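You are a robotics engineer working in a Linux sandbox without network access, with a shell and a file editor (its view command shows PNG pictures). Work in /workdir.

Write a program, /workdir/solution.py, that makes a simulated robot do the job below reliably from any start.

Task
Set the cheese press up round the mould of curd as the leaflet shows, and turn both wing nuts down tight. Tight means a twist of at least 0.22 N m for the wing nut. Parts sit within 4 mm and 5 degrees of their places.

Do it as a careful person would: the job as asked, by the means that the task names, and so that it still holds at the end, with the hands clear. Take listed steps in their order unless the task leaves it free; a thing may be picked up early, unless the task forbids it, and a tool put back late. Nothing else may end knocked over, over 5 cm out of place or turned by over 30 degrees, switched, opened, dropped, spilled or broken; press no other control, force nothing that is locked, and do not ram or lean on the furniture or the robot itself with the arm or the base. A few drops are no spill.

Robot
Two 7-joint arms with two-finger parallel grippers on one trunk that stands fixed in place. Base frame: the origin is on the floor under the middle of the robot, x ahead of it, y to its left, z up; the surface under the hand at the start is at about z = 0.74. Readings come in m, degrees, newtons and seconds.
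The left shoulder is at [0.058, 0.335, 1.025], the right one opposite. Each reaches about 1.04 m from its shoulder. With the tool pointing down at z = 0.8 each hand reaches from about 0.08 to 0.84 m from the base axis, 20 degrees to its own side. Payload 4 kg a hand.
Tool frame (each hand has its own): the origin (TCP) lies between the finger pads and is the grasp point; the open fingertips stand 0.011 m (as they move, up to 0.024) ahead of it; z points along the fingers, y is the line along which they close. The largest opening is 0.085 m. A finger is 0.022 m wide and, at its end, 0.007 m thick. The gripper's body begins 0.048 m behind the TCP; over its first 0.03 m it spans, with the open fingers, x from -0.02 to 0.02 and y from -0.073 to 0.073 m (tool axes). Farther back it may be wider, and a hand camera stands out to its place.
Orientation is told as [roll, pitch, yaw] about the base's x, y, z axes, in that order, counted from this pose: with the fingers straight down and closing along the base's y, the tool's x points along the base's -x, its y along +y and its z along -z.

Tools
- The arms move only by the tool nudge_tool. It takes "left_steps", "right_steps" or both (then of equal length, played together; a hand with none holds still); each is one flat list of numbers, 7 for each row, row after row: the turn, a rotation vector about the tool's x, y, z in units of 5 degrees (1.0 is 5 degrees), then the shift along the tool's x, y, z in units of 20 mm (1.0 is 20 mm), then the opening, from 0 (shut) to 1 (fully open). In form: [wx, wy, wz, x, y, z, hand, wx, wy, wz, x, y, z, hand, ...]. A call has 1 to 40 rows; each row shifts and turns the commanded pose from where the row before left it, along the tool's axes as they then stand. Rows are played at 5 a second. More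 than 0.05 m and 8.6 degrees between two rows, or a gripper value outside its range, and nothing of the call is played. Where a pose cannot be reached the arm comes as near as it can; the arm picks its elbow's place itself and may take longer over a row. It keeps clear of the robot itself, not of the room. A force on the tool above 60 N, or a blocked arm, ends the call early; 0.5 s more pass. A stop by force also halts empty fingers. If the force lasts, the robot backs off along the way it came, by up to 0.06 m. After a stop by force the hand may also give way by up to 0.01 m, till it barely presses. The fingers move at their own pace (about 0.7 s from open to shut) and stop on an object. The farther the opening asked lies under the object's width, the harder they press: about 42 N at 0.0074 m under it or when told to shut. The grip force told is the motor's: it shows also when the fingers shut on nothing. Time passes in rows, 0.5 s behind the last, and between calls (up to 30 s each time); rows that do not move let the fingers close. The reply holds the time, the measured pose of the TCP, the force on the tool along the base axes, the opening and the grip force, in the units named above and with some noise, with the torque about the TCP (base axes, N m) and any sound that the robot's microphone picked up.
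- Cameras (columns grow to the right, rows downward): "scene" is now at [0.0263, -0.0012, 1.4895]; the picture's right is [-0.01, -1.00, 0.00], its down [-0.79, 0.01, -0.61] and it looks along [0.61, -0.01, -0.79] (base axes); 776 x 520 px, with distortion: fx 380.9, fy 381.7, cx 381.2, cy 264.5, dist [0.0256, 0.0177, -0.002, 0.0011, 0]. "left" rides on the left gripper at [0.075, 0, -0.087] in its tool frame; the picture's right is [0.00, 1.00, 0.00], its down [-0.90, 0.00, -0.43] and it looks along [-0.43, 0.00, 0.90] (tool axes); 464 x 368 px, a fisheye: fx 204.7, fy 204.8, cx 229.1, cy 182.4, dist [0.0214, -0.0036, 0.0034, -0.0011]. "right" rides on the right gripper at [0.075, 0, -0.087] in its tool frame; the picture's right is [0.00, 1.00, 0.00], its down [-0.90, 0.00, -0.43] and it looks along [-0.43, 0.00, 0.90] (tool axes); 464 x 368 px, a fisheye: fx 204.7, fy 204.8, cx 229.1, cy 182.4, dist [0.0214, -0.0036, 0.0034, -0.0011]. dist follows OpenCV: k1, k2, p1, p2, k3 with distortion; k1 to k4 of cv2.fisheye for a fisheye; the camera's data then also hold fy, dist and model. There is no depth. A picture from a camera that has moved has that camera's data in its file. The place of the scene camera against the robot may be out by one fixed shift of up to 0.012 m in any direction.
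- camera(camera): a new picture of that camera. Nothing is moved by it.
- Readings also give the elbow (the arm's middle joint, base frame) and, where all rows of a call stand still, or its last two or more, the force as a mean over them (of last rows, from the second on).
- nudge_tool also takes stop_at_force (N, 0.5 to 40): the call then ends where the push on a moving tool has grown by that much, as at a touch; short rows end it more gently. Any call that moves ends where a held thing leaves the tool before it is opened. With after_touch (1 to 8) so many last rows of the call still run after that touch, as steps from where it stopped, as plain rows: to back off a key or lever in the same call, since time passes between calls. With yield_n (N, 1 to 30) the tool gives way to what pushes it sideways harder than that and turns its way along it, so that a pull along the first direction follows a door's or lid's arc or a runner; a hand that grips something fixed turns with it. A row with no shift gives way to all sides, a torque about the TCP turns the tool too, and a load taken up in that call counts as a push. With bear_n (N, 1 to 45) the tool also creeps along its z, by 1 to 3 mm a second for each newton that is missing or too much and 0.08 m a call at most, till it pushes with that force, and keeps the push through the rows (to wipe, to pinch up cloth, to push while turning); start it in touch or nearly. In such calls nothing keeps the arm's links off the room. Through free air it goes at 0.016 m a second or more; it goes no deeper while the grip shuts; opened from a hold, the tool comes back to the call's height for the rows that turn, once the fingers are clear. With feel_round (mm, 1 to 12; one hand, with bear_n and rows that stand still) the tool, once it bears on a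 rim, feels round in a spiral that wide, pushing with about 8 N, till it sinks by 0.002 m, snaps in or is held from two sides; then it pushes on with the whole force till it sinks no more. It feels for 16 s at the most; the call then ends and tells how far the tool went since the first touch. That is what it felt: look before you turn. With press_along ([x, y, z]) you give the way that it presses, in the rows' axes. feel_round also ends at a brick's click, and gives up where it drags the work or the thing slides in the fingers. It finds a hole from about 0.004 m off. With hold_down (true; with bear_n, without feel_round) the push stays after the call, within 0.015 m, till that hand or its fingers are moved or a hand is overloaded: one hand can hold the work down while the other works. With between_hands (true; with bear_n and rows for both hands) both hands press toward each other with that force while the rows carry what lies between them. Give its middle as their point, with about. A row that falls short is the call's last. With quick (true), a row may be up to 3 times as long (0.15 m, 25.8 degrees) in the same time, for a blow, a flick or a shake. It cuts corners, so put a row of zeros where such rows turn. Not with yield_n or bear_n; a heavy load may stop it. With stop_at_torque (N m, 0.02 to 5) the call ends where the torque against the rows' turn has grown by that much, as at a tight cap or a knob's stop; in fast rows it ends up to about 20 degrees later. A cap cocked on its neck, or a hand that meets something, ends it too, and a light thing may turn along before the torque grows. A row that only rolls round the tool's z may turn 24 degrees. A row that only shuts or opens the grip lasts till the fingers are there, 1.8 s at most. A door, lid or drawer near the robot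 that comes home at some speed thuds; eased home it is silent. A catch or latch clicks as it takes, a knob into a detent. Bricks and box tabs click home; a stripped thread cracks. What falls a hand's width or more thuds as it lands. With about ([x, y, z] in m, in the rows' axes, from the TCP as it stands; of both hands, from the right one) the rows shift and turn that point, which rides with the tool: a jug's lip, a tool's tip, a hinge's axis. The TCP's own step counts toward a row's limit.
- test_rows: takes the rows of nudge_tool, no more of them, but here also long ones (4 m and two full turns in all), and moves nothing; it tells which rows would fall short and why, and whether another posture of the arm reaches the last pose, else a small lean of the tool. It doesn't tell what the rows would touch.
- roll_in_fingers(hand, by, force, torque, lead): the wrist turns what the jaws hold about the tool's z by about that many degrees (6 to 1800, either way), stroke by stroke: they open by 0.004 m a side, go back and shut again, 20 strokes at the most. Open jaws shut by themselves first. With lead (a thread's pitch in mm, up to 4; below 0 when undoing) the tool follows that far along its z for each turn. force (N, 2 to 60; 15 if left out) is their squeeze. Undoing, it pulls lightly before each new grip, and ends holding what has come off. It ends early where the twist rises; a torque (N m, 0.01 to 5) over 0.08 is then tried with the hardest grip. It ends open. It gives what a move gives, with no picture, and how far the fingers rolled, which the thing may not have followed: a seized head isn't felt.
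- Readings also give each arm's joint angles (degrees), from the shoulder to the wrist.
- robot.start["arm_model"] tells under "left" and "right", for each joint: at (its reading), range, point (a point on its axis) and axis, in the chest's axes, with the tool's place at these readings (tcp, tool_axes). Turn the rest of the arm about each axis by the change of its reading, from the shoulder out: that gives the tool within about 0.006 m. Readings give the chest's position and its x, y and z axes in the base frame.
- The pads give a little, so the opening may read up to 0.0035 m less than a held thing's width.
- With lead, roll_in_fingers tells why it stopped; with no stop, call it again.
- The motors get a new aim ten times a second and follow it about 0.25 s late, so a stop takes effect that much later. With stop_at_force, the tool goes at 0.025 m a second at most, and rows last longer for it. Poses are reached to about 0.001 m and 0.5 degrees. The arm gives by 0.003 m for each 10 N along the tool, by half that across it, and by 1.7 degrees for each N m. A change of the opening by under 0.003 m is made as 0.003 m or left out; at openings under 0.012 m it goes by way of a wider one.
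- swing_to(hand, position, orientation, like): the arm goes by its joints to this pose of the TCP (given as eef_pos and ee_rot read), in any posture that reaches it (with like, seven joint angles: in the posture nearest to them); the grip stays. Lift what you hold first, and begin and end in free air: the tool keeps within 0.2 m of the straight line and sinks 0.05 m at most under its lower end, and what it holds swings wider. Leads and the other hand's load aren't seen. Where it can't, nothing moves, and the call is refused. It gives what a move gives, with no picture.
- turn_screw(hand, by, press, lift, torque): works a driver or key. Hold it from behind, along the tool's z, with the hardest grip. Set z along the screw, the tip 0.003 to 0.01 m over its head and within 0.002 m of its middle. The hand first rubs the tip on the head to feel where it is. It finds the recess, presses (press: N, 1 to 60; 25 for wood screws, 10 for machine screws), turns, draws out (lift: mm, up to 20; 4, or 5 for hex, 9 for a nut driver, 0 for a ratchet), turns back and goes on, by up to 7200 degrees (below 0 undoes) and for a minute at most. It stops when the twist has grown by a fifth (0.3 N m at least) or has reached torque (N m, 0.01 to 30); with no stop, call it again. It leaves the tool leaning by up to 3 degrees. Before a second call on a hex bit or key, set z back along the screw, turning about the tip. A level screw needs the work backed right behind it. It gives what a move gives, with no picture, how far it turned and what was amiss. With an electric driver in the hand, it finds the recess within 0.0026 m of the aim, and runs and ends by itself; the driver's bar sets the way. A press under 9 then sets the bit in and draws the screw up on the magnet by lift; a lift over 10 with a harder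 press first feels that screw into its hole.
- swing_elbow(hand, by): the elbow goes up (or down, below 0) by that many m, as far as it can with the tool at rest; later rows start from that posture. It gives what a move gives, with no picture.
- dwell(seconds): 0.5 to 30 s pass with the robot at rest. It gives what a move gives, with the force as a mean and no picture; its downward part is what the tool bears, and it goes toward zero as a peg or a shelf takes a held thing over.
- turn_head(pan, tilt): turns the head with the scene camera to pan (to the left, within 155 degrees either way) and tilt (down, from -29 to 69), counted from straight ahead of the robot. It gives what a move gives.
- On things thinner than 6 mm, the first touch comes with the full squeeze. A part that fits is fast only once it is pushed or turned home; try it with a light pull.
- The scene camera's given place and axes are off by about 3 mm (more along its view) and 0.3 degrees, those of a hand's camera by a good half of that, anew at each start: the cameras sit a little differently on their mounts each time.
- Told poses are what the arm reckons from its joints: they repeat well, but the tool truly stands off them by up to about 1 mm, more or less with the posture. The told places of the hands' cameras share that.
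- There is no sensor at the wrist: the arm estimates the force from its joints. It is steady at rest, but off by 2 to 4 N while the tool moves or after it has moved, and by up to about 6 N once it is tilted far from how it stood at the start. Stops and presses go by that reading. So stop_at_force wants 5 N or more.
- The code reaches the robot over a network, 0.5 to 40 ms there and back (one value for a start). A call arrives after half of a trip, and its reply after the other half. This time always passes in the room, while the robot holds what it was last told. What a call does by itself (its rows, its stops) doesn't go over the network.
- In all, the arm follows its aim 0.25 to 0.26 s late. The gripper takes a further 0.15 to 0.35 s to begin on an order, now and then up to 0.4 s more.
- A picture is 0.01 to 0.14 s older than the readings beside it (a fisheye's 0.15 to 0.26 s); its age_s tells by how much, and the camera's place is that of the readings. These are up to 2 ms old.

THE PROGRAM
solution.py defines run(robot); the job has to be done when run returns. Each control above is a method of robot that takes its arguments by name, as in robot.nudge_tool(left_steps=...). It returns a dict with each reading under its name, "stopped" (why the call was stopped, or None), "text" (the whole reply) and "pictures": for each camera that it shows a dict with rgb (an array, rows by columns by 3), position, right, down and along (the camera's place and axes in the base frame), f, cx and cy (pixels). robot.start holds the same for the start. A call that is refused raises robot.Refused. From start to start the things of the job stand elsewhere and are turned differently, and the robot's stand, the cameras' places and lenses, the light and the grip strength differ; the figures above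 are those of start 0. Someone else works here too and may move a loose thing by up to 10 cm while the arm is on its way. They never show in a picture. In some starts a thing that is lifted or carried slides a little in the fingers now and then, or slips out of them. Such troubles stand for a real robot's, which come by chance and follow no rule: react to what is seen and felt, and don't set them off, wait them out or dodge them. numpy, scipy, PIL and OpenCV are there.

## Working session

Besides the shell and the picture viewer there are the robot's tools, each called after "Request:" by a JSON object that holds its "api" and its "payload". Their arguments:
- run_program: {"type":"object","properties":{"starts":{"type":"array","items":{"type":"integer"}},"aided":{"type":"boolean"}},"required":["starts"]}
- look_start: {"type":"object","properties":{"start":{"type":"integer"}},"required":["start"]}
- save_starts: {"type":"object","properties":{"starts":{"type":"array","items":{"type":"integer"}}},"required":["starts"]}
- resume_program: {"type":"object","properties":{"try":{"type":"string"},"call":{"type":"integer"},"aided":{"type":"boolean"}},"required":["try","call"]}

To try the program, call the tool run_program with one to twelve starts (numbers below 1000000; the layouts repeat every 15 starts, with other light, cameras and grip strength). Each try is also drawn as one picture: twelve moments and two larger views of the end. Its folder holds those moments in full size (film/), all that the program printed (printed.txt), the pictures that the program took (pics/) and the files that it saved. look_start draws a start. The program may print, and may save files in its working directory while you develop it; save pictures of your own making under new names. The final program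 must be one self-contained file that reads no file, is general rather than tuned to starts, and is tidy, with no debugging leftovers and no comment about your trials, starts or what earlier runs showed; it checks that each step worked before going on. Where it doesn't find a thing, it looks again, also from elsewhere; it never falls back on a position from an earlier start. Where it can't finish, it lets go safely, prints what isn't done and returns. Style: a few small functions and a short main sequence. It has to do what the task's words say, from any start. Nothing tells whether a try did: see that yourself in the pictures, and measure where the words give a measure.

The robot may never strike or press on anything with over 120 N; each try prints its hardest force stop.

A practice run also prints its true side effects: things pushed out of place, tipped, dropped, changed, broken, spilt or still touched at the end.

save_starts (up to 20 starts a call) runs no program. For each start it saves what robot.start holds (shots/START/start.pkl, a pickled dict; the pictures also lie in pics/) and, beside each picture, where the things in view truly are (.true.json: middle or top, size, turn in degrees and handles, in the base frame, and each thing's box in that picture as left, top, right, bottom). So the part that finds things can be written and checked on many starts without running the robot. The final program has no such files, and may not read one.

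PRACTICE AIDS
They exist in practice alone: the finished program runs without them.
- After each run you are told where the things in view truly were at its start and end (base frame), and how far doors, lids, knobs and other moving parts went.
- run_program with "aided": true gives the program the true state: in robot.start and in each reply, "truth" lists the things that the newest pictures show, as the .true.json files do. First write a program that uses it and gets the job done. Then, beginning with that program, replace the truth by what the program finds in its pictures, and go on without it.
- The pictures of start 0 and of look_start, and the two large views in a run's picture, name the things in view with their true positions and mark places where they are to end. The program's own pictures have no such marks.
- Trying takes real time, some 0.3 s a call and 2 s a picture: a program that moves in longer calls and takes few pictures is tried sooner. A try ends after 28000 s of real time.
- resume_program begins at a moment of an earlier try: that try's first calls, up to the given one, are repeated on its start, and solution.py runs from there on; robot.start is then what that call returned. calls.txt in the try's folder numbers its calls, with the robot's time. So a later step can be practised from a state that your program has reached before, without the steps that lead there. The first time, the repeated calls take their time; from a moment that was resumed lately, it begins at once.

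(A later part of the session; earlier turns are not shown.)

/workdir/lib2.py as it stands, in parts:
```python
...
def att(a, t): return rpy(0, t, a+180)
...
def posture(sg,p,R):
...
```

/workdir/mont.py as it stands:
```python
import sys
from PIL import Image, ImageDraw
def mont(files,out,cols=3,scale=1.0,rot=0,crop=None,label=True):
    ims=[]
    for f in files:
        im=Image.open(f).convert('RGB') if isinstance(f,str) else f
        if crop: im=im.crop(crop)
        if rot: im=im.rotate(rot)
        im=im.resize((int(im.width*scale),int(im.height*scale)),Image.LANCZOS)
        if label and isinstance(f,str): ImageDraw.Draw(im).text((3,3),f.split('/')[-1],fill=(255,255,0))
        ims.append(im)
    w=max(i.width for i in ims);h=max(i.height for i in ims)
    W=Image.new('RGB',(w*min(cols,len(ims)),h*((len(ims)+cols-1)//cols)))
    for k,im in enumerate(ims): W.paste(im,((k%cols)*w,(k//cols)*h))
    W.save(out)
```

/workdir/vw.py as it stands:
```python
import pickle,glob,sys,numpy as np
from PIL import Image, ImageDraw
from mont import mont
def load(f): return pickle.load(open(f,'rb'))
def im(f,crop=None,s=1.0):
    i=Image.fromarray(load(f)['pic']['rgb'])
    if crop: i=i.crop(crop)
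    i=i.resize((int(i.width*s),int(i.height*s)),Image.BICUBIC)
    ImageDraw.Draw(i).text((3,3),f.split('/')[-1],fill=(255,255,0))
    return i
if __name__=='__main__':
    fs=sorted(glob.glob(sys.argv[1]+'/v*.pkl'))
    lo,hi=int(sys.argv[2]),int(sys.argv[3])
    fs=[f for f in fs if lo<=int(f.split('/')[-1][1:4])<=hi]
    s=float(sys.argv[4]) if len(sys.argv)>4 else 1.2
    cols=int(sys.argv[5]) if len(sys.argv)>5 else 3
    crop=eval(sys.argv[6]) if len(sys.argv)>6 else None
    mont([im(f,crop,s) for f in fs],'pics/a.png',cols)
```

View /workdir/start0/pics/000_scene.png

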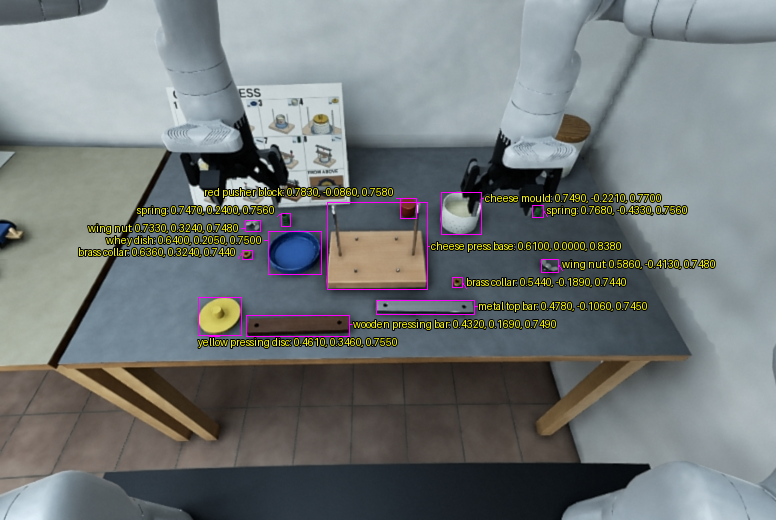

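```bash
cd /workdir; cat > lay.py <<'E'
import json,glob,numpy as np
for s in range(15):
    T={}
    for f in glob.glob(f'shots/{s}/pics/*.true.json'):
        d=json.load(open(f))
        L=d if isinstance(d,list) else d.get('things',d)
        for t in L:
            k=(t['name'],tuple(t['centre']))
            T[k]=t
    print(s,' | '.join(f"{k[0].split()[-1][:4]} {k[1][0]:.2f},{k[1][1]:.2f}"+(f"/{t['yaw']:.0f}" if 'bar' in k[0] or 'nut' in k[0] else '') for k,t in sorted(T.items()) if 'tea' not in k[0]))
E
python3 lay.py; ls shots/0 shots/0/pics; python3 vw.py runs/008_start0 1 7 1.0 4
```

```text
0 coll 0.54,-0.19 | coll 0.64,0.32 | moul 0.75,-0.22 | base 0.61,0.00 | bar 0.48,-0.11/-92 | bloc 0.78,-0.09 | spri 0.75,0.24 | spri 0.77,-0.43 | dish 0.64,0.20 | nut 0.59,-0.41/43 | nut 0.73,0.32/-125 | bar 0.43,0.17/-89 | disc 0.46,0.35
1 coll 0.71,-0.18 | coll 0.73,0.37 | moul 0.54,-0.42 | base 0.61,0.00 | bar 0.58,-0.25/31 | bloc 0.47,0.11 | spri 0.58,0.34 | spri 0.85,-0.25 | dish 0.68,0.25 | nut 0.64,-0.43/-61 | nut 0.66,0.35/155 | bar 0.42,0.27/101 | disc 0.53,0.21
2 coll 0.44,0.35 | coll 0.55,-0.25 | moul 0.81,-0.48 | base 0.61,-0.05 | bar 0.44,-0.12/-90 | bloc 0.61,-0.23 | spri 0.58,-0.39 | spri 0.68,0.33 | dish 0.66,0.17 | nut 0.62,-0.52/176 | nut 0.79,0.19/-33 | bar 0.42,0.14/-84 | disc 0.52,0.14
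3 coll 0.55,-0.18 | coll 0.70,0.35 | moul 0.69,-0.28 | base 0.61,0.00 | bar 0.44,-0.28/79 | bloc 0.81,-0.30 | spri 0.41,0.00 | spri 0.54,0.24 | dish 0.68,0.20 | nut 0.62,0.42/96 | nut 0.84,-0.04/41 | bar 0.42,0.24/-103 | disc 0.52,0.33
4 coll 0.56,0.13 | coll 0.64,-0.32 | moul 0.81,-0.14 | base 0.61,-0.05 | bar 0.56,-0.29/99 | bloc 0.84,-0.33 | spri 0.63,-0.24 | spri 0.66,0.37 | dish 0.72,0.17 | nut 0.73,0.31/178 | nut 0.74,-0.25/-105 | bar 0.46,0.04/-81 | disc 0.52,0.34
5 coll 0.61,-0.49 | coll 0.63,0.25 | moul 0.78,-0.39 | bar 0.54,-0.34/108 | bloc 0.64,-0.28 | spri 0.64,0.31 | spri 0.76,-0.30 | dish 0.77,0.21 | nut 0.65,-0.38/79 | nut 0.84,0.02/-70 | bar 0.51,0.22/87 | disc 0.63,0.15
6 coll 0.48,0.13 | coll 0.69,-0.14 | moul 0.49,-0.27 | base 0.51,-0.05 | leaf 0.85,0.28 | bar 0.35,-0.28/-68 | bloc 0.78,-0.29 | spri 0.55,0.26 | spri 0.60,-0.30 | dish 0.65,0.17 | nut 0.48,-0.41/110 | nut 0.50,0.38/-146 | bar 0.35,0.03/116 | disc 0.40,0.24
7 coll 0.54,0.32 | coll 0.61,-0.27 | moul 0.78,-0.28 | base 0.56,-0.10 | bar 0.63,-0.51/-169 | bloc 0.43,-0.28 | spri 0.68,-0.08 | spri 0.77,-0.17 | dish 0.65,0.12 | nut 0.57,-0.36/-107 | nut 0.73,0.24/-39 | bar 0.40,0.01/-100 | disc 0.41,0.19
8 coll 0.66,-0.42 | coll 0.68,0.27 | moul 0.75,-0.20 | base 0.56,-0.10 | leaf 0.87,0.20 | bar 0.36,-0.22/90 | bloc 0.49,-0.31 | spri 0.42,-0.31 | spri 0.54,0.24 | dish 0.64,0.15 | nut 0.53,0.34/108 | nut 0.82,-0.42/-138 | bar 0.36,0.11/-89 | disc 0.48,0.15
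9 coll 0.65,0.28 | coll 0.72,-0.09 | moul 0.87,-0.10 | base 0.66,0.10 | bar 0.57,-0.15/-86 | bloc 0.49,0.02 | spri 0.61,-0.30 | spri 0.71,0.47 | dish 0.79,0.32 | nut 0.47,0.52/-59 | nut 0.73,-0.25/-99 | bar 0.48,0.21/107 | disc 0.57,0.41
10 coll 0.72,-0.29 | coll 0.81,-0.05 | moul 0.46,-0.42 | base 0.61,-0.05 | bar 0.45,-0.15/-107 | bloc 0.66,-0.40 | spri 0.63,-0.31 | spri 0.83,0.09 | dish 0.73,0.40 | nut 0.51,0.29/123 | nut 0.63,-0.23/10 | bar 0.60,0.33/-72 | disc 0.63,0.14
11 coll 0.51,-0.38 | coll 0.65,0.44 | moul 0.66,-0.20 | base 0.56,0.00 | leaf 0.84,0.40 | bar 0.43,-0.23/85 | bloc 0.43,-0.07 | spri 0.35,0.34 | spri 0.69,-0.04 | dish 0.62,0.24 | nut 0.47,0.34/-139 | nut 0.55,-0.28/18 | bar 0.35,0.14/-86 | disc 0.47,0.18
12 coll 0.62,-0.29 | coll 0.79,0.48 | moul 0.81,-0.19 | base 0.71,0.05 | bar 0.52,-0.05/-84 | bloc 0.52,-0.22 | spri 0.58,0.12 | spri 0.60,-0.11 | dish 0.78,0.31 | nut 0.51,-0.37/77 | nut 0.61,0.42/55 | bar 0.50,0.22/-87 | disc 0.61,0.28
13 coll 0.62,-0.44 | coll 0.73,-0.05 | moul 0.74,-0.50 | base 0.56,-0.10 | leaf 0.89,0.16 | bar 0.40,-0.29/-99 | bloc 0.84,-0.16 | spri 0.53,-0.53 | spri 0.69,0.27 | dish 0.52,0.11 | nut 0.54,0.26/-95 | nut 0.60,-0.51/172 | bar 0.37,0.02/-72 | disc 0.41,0.29
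14 coll 0.53,-0.06 | coll 0.65,0.47 | moul 0.76,-0.39 | base 0.66,0.00 | bar 0.56,-0.28/146 | bloc 0.84,-0.07 | spri 0.52,0.17 | spri 0.65,-0.39 | dish 0.72,0.23 | nut 0.47,-0.11/-13 | nut 0.69,0.40/-82 | bar 0.47,0.10/-86 | disc 0.55,0.33
shots/0:
pics
start.pkl

shots/0/pics:
000_left.json
000_left.png
000_left.true.json
000_right.json
000_right.png
000_right.true.json
000_scene.json
000_scene.png
000_scene.true.json
```

```bash
cd /workdir; ls runs/008_start0/film; python3 -c "
import pickle
d=pickle.load(open('shots/0/start.pkl','rb'))
print(d.keys())
for j in d['arm_model']['left']['joints'] if 'joints' in d['arm_model']['left'] else d['arm_model']['left'].items(): print(j)
print(d['pictures']['left'].keys())
"; python3 -c "
from PIL import Image; import glob
for f in sorted(glob.glob('/workdir/runs/008_start0/film/*')): print(f,Image.open(f).size)"
```

```text
00_0s.png
01_8s.png
02_23s.png
03_29s.png
04_35s.png
05_46s.png
06_52s.png
07_64s.png
08_77s.png
09_82s.png
10_93s.png
11_94s.png
dict_keys(['stopped', 'text', 'time_s', 'left_eef_pos', 'left_ee_rot', 'left_force', 'left_moment', 'left_grip_width', 'left_grip_force', 'left_joint angles', 'left_elbow', 'right_eef_pos', 'right_ee_rot', 'right_force', 'right_moment', 'right_grip_width', 'right_grip_force', 'right_joint angles', 'right_elbow', 'chest position', 'chest axes', 'head pan, tilt', 'pictures', 'arm_model'])
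('at', [-19.82, 31.46, -59.8, 78.6, 26.93, 84.68, 141.54])
('range', [[-175.0, 175.0], [-126.0, 126.0], [-175.0, 175.0], [2.0, 145.0], [-175.0, 175.0], [-117.0, 117.0], [-175.0, 175.0]])
('point', [[0.06, 0.33, -0.1284], [0.0582, 0.3351, 0.0], [0.1593, 0.3783, 0.1795], [0.2592, 0.4109, 0.3618], [0.4185, 0.2772, 0.3462], [0.501, 0.2114, 0.3368], [0.5014, 0.2109, 0.1693]])
('axis', [[0.0, 0.0, -1.0], [-0.3391, 0.9408, 0.0], [0.4909, 0.1769, 0.853], [0.5231, 0.7232, -0.451], [0.78, -0.6195, -0.0887], [0.622, 0.783, 0.0001], [0.0032, -0.0024, -1.0]])
('slides', [False, False, False, False, False, False, False])
('tcp', [0.5019, 0.2105, 0.0273])
('tool_axes', [[-1.0, 0.0001, -0.0032], [0.0001, 1.0, -0.0024], [0.0032, -0.0024, -1.0]])
dict_keys(['position', 'right', 'down', 'along', 'f', 'cx', 'cy', 'fy', 'dist', 'model', 'age_s', 'rgb'])
/workdir/runs/008_start0/film/00_0s.png (640, 400)
/workdir/runs/008_start0/film/01_8s.png (640, 400)
/workdir/runs/008_start0/film/02_23s.png (640, 400)
/workdir/runs/008_start0/film/03_29s.png (640, 400)
/workdir/runs/008_start0/film/04_35s.png (640, 400)
/workdir/runs/008_start0/film/05_46s.png (640, 400)
/workdir/runs/008_start0/film/06_52s.png (640, 400)
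/workdir/runs/008_start0/film/07_64s.png (640, 400)
/workdir/runs/008_start0/film/08_77s.png (640, 400)
/workdir/runs/008_start0/film/09_82s.png (640, 400)
/workdir/runs/008_start0/film/10_93s.png (640, 400)
/workdir/runs/008_start0/film/11_94s.png (640, 400)
```

View /workdir/runs/008_start0/film.png

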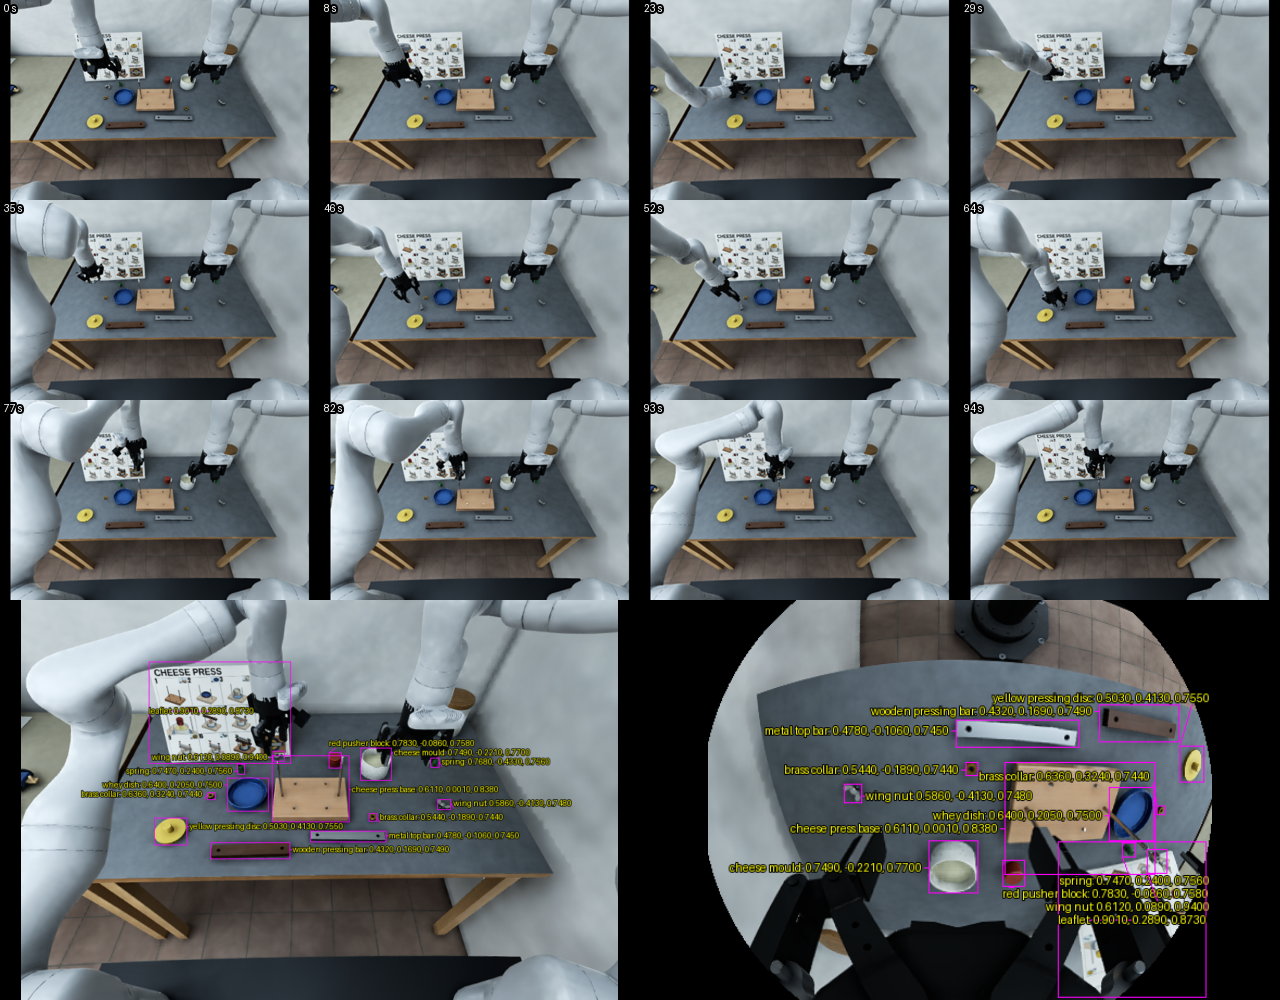

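View /workdir/pics/a.png

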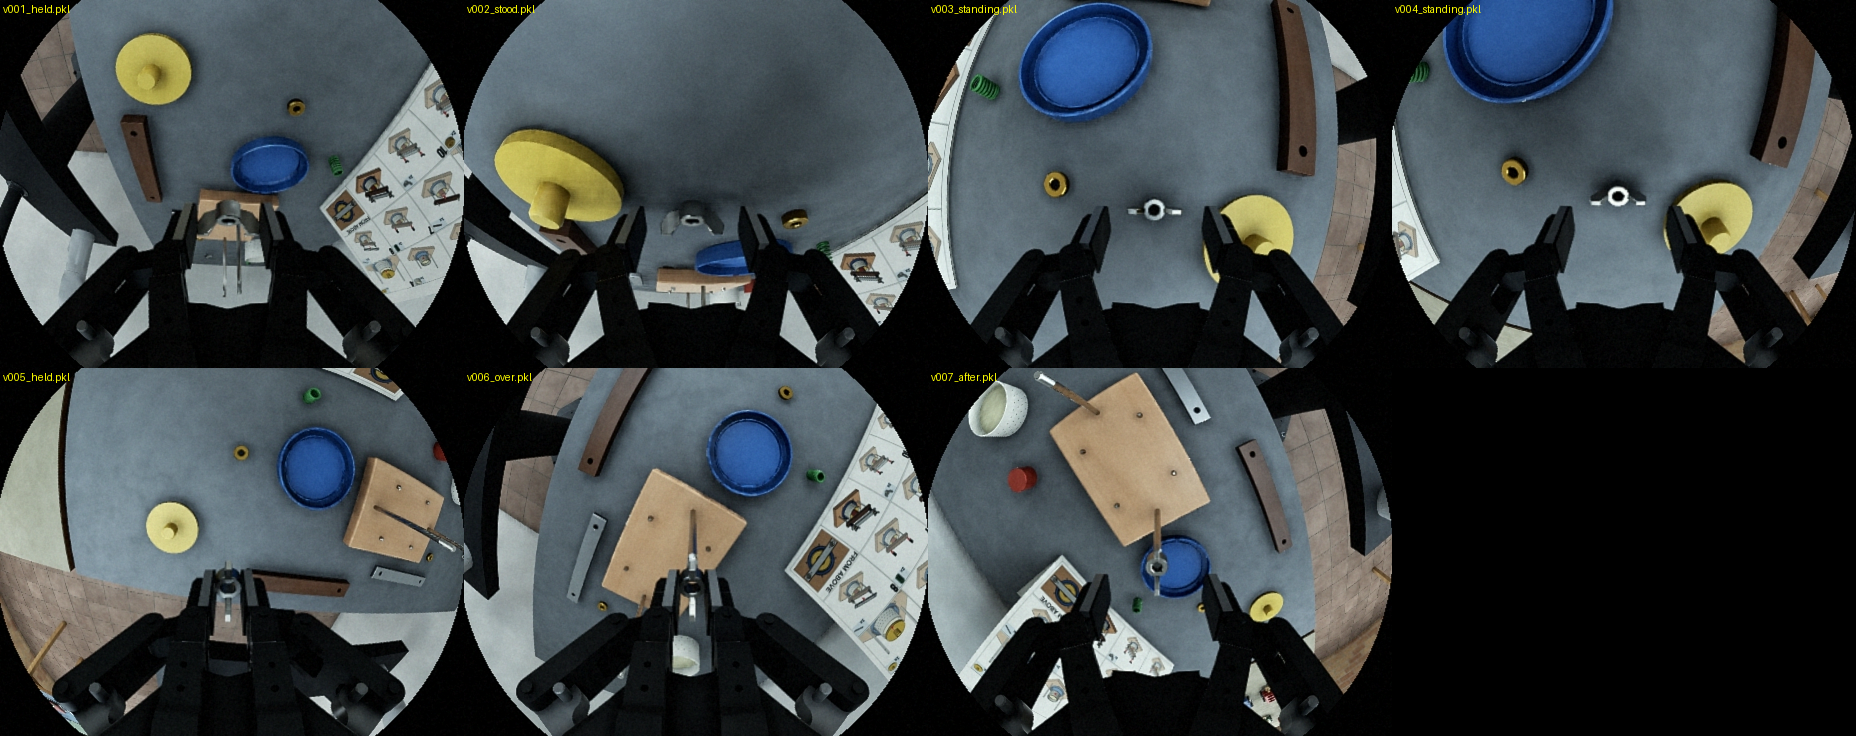

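```bash
mkdir -p /workdir/src; cd /workdir/src
cat > a_head.py <<'E'
"""Sets the cheese press up round the mould and turns both wing nuts down tight."""
from dataclasses import dataclass

import cv2
import numpy as np
from scipy import ndimage
from scipy.optimize import least_squares
from scipy.spatial.transform import Rotation

TABLE = 0.74
BOARD = TABLE + 0.030
ROD_TIP = TABLE + 0.196
ROD_SPAN = 0.088
TRAVEL = TABLE + 0.29
UP = np.array([0.0, 0.0, 1.0])


class Trouble(Exception):
    """A step did not work."""


# ---------------------------------------------------------------- geometry

def unit(v):
    return v / np.linalg.norm(v, axis=-1, keepdims=True)


def wrap(degrees):
    return (degrees + 180) % 360 - 180


def level(azimuth):
    a = np.radians(azimuth)
    return np.stack([np.cos(a), np.sin(a), 0 * a], -1)


def azimuth_of(v):
    return np.degrees(np.arctan2(v[1], v[0]))


def pose(position=(0, 0, 0), yaw=0.0, pitch=0.0):
    cy, sy, cp, sp = (f(np.radians(a)) for a in (yaw, pitch) for f in (np.cos, np.sin))
    return np.array([[cy * cp, -sy, cy * sp, position[0]],
                     [sy * cp, cy, sy * sp, position[1]],
                     [-sp, 0, cp, position[2]],
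                     [0, 0, 0, 1]])


def tool_pose(position, heading, tilt):
    """The fingers point down and lean by tilt towards heading; they close level, across it."""
    return pose(position, heading + 180, tilt + 180) @ FLIP


def shifted(frame, by):
    return pose(by) @ frame


def apply(frame, points):
    return np.asarray(points) @ frame[:3, :3].T + frame[:3, 3]


def fingertip(opening):
    """How far the fingertips stand ahead of the TCP."""
    return np.sqrt(0.0575 ** 2 - (opening / 2 - 0.0055) ** 2) - 0.033


FLIP = np.eye(4)
E
cat > b_arm.py <<'E'


# ---------------------------------------------------------------- arms

UPPER_ARM, FOREARM, HAND = 0.4208, 0.3144, 0.3095
DOWN = np.diag([-1.0, 1.0, -1.0])
OPEN = 0.085
SWIVELS = np.radians(np.arange(-60, 61, 10))


def euler_zyz(m):
    return np.degrees([np.arctan2(m[:, 1, 2], m[:, 0, 2]), np.arccos(np.clip(m[:, 2, 2], -1, 1)),
                       np.arctan2(m[:, 2, 1], -m[:, 2, 0])]).T


def beyond(value, limit, scale):
    return (np.maximum(value - limit, 0) / scale) ** 2


class Arm:
    """One arm: its kinematics, its last readings and the pose that it was last told."""

    def __init__(self, robot, name):
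        self.robot, self.name = robot, name
        self.side = 1 if name == 'left' else -1
        self.shoulder = np.array([0.058, 0.335 * self.side, 1.025])
        self.mount_error = np.zeros(6)
        self.read(robot.start)
        self.aim, self.opening = self.pose, min(self.width, OPEN)

    def read(self, reply):
        self.reply = reply
        self.pose = pose(reply[self.name + '_eef_pos'])
        self.pose[:3, :3] = Rotation.from_euler('xyz', reply[self.name + '_ee_rot'], degrees=True).as_matrix() @ DOWN
        self.joints = np.array(reply[self.name + '_joint angles'])
        self.width = reply[self.name + '_grip_width']
        self.force = np.array(reply[self.name + '_force'])
        self.moment = np.array(reply[self.name + '_moment'])
        if reply['stopped']:
            self.aim = self.pose
        return reply['stopped']

    def wrist(self, tool):
        return tool[:3, 3] - HAND * tool[:3, 2] - self.shoulder

    def postures(self, tool):
        """Joint angles and elbow places, one for each swivel of the elbow."""
        wrist = self.wrist(tool)
        reach = np.clip(np.linalg.norm(wrist), 0.2, UPPER_ARM + FOREARM - 0.001)
        out = unit(wrist)
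        up = unit(UP - out * out[2])
        along = (reach ** 2 + UPPER_ARM ** 2 - FOREARM ** 2) / (2 * reach)
        elbow = along * out + np.sqrt(UPPER_ARM ** 2 - along ** 2) * (
            np.outer(np.cos(SWIVELS), up) + np.outer(np.sin(SWIVELS), self.side * np.cross(up, out)))
        upper, fore = unit(elbow), unit(reach * out - elbow)
        hinge = unit(np.cross(upper, fore))
        first, second = (np.stack([np.cross(hinge, link), hinge, link], -1) for link in (upper, fore))
        bend = np.degrees(np.arccos(np.sum(upper * fore, -1)))
        hand = second.transpose(0, 2, 1) @ tool[:3, :3] @ np.diag([-1, -1, 1])
        signs = [-self.side, 1, self.side, 1, self.side, 1, self.side]
        return np.column_stack([euler_zyz(first), bend, euler_zyz(hand)]) * signs, elbow + self.shoulder

    def best_posture(self, tool):
        """The easiest posture for a tool pose, and how awkward it is (0 is easy)."""
        j, elbow = self.postures(tool)
        cost = ((SWIVELS / 0.52) ** 2 + beyond(35, j[:, 5], 10) + beyond(j[:, 5], 100, 5)
                + beyond(abs(j[:, 6]), 110, 15) + beyond(abs(j[:, 4]), 100, 15) + beyond(15, j[:, 1], 8)
                + beyond(j[:, 3], 125, 5) + beyond(abs(j[:, 0]), 80, 20)
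                + beyond(elbow[:, 1] * self.side, 0.42, 0.03)
                + beyond(np.linalg.norm(self.wrist(tool)), 0.70, 0.008))
        return j[cost.argmin()], cost.min()

    def forward(self, j):
        s = self.side
        upper = Rotation.from_euler('ZYZ', [-s * j[0], j[1], s * j[2]], degrees=True)
        fore = upper * Rotation.from_euler('y', j[3], degrees=True)
        hand = fore * Rotation.from_euler('ZYZ', [s * j[4], j[5], s * j[6] + 180], degrees=True)
        links = UPPER_ARM * upper.apply(UP) + FOREARM * fore.apply(UP) + HAND * hand.apply(UP)
        return self.shoulder + links, hand.as_matrix()

    def lifted(self, tool):
        """The tool at travel height, drawn in as far as the arm's reach needs."""
        tool = shifted(tool, UP * max(0.0, TRAVEL - tool[2, 3]))
        while np.linalg.norm(self.wrist(tool)) > 0.71:
            tool = shifted(tool, -0.005 * level(azimuth_of(self.wrist(tool))))
        return tool

    def coordinates(self, tool):
        """Position, heading and tilt, the heading counted on from the line of the arm."""
        line = azimuth_of(tool[:3, 3] - self.shoulder)
        heading = line + wrap(azimuth_of(tool[:3, 1]) + 90 - line)
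        return np.r_[tool[:3, 3], heading, np.degrees(np.arctan2(tool[:3, 2] @ level(heading), -tool[2, 2]))]

    def route(self, start, end, depth=3):
        """Splits a joint move between two (coordinates, joints) until it stays near the straight line."""
        middle, joints = (start[0] + end[0]) / 2, (start[1] + end[1]) / 2
        tool = self.lifted(tool_pose(middle[:3], *middle[3:]))
        position, axes = self.forward(joints)
        off = position - tool[:3, 3]
        if not depth or (np.linalg.norm(off) < 0.06 and off[2] > -0.015 and axes[2] @ tool[2, :3] > 0.994):
            return [end]
        j = self.postures(tool)[0]
        j = np.vstack([j, wrap(j * [1, -1, 1, 1, 1, 1, 1] + [180, 0, 180, 0, 0, 0, 0])])
        j = np.vstack([j, wrap(j * [1, 1, 1, 1, 1, -1, 1] + [0, 0, 0, 0, 180, 0, 180])])
        cost = np.sum((j - joints) ** 2, 1) + 1e5 * ((abs(j[:, 5]) > 115) | (abs(j).max(1) > 173))
        half = np.r_[tool[:3, 3], middle[3:]], j[cost.argmin()]
        return self.route(start, half, depth - 1) + self.route(half, end, depth - 1)

    def swing(self, tool, joints):
        turn = Rotation.from_matrix(tool[:3, :3] @ DOWN).as_euler('xyz', degrees=True)
        reply = self.robot.swing_to(hand=self.name, position=tool[:3, 3].tolist(), orientation=turn.tolist(),
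                                    like=joints.tolist())
        self.aim = tool
        if self.read(reply):
            raise Trouble(f'the {self.name} arm was stopped on its way')

    def travel(self, tool):
        """Goes up, over at travel height, and down to a pose."""
        if self.aim[2, 3] < TRAVEL - 0.02:
            self.move(self.lifted(self.aim))
        over = self.lifted(tool)
        start = self.coordinates(self.aim), self.joints
        for place, joints in self.route(start, (self.coordinates(over), self.best_posture(over)[0])):
            self.swing(tool_pose(place[:3], *place[3:]), joints)
        self.move(tool)

    def play(self, rows, **options):
        steps = {self.name + '_steps': [float(v) for row in rows for v in [*row, self.opening / OPEN]]}
        return self.read(self.robot.nudge_tool(**steps, **options))

    def move(self, tool, step=0.04, turn=8.0, **options):
        """Goes straight to a pose; tells whether it was stopped."""
        axes, shift = self.aim[:3, :3], tool[:3, 3] - self.aim[:3, 3]
        spin = Rotation.from_matrix(axes.T @ tool[:3, :3]).as_rotvec(degrees=True)
        count = int(np.clip(np.ceil(max(np.linalg.norm(shift) / step, np.linalg.norm(spin) / turn)), 1, 40))
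        turned = Rotation.from_rotvec(np.outer(np.arange(count) / count, spin), degrees=True)
        self.aim = tool
        return self.play([np.r_[spin / count / 5, s / count / 0.02] for s in turned.inv().apply(axes.T @ shift)],
                         **options)

    def settle(self, tool):
        """Goes to a pose and takes out what the joints leave over."""
        self.move(tool)
        for _ in range(3):
            error = tool[:3, 3] - self.pose[:3, 3]
            if np.linalg.norm(error[:2]) < 0.0003:
                break
            self.move(shifted(self.aim, 0.8 * error))

    def grip(self, opening):
        self.opening = opening
        self.play([np.zeros(6)])

    def park(self):
        self.travel(tool_pose([0.36, 0.42 * self.side, TRAVEL], 15 * self.side, 0))
E
python3 - <<'E'
import re
s=open('/workdir/src/a_head.py').read()
s=s.replace(" @ FLIP","").replace("\n\nFLIP = np.eye(4)\n","")
open('/workdir/src/a_head.py','w').write(s)
import sys; sys.path.insert(0,'/workdir')
import lib2, numpy as np, pickle
g={}; exec(s+open('/workdir/src/b_arm.py').read(),g)
print(lib2.att(30,20)); print(g['tool_pose']([0,0,0],30,20)[:3,:3])
class R: start=pickle.load(open('/workdir/shots/0/start.pkl','rb'))
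A=g['Arm'](R,'right'); T=g['tool_pose']([.6,-.2,.8],30,20)
print(A.best_posture(T),lib2.posture(-1,T[:3,3],T[:3,:3]),A.coordinates(T), A.forward(A.best_posture(T)[0]))
import time;t=time.time()
for i in range(100): A.best_posture(T)
print(time.time()-t)
for p in ([.36,-.42,1.03],[.33,-.42,1.03],[.30,-.40,1.03]): print(A.best_posture(g['tool_pose'](p,-15,0)))
E
```

```text
[[ 0.8138  0.5     0.2962]
 [ 0.4698 -0.866   0.171 ]
 [ 0.342   0.     -0.9397]]
[[ 0.8138  0.5     0.2962]
 [ 0.4698 -0.866   0.171 ]
 [ 0.342   0.     -0.9397]]
(array([ 29.3835,  43.8177,  29.272 , 103.5638, -60.9235,  30.3795,  71.6923]), np.float64(0.6641069004847583)) (np.float64(0.6579338600376152), array([ 29.3835,  43.8177,  29.272 , 103.5638, -60.9235,  30.3795,  71.6923])) [ 0.6 -0.2  0.8 30.  20. ] (array([ 0.6, -0.2,  0.8]), array([[ 0.8138,  0.5   ,  0.2962],
       [ 0.4698, -0.866 ,  0.171 ],
       [ 0.342 ,  0.    , -0.9397]]))
0.01802802085876465
(array([ 57.2153,  13.992 ,  87.462 , 107.2763, -14.6598,  72.6389,  19.6326]), np.float64(0.4664926567022121))
(array([ 71.4804,  13.664 , 103.5493, 111.2268, -13.9314,  72.529 ,  21.7075]), np.float64(0.478504725022082))
(array([ 92.5721,  14.6591, 122.6294, 115.5739, -12.8865,  72.8702,  19.7793]), np.float64(0.8475747269149069))
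```

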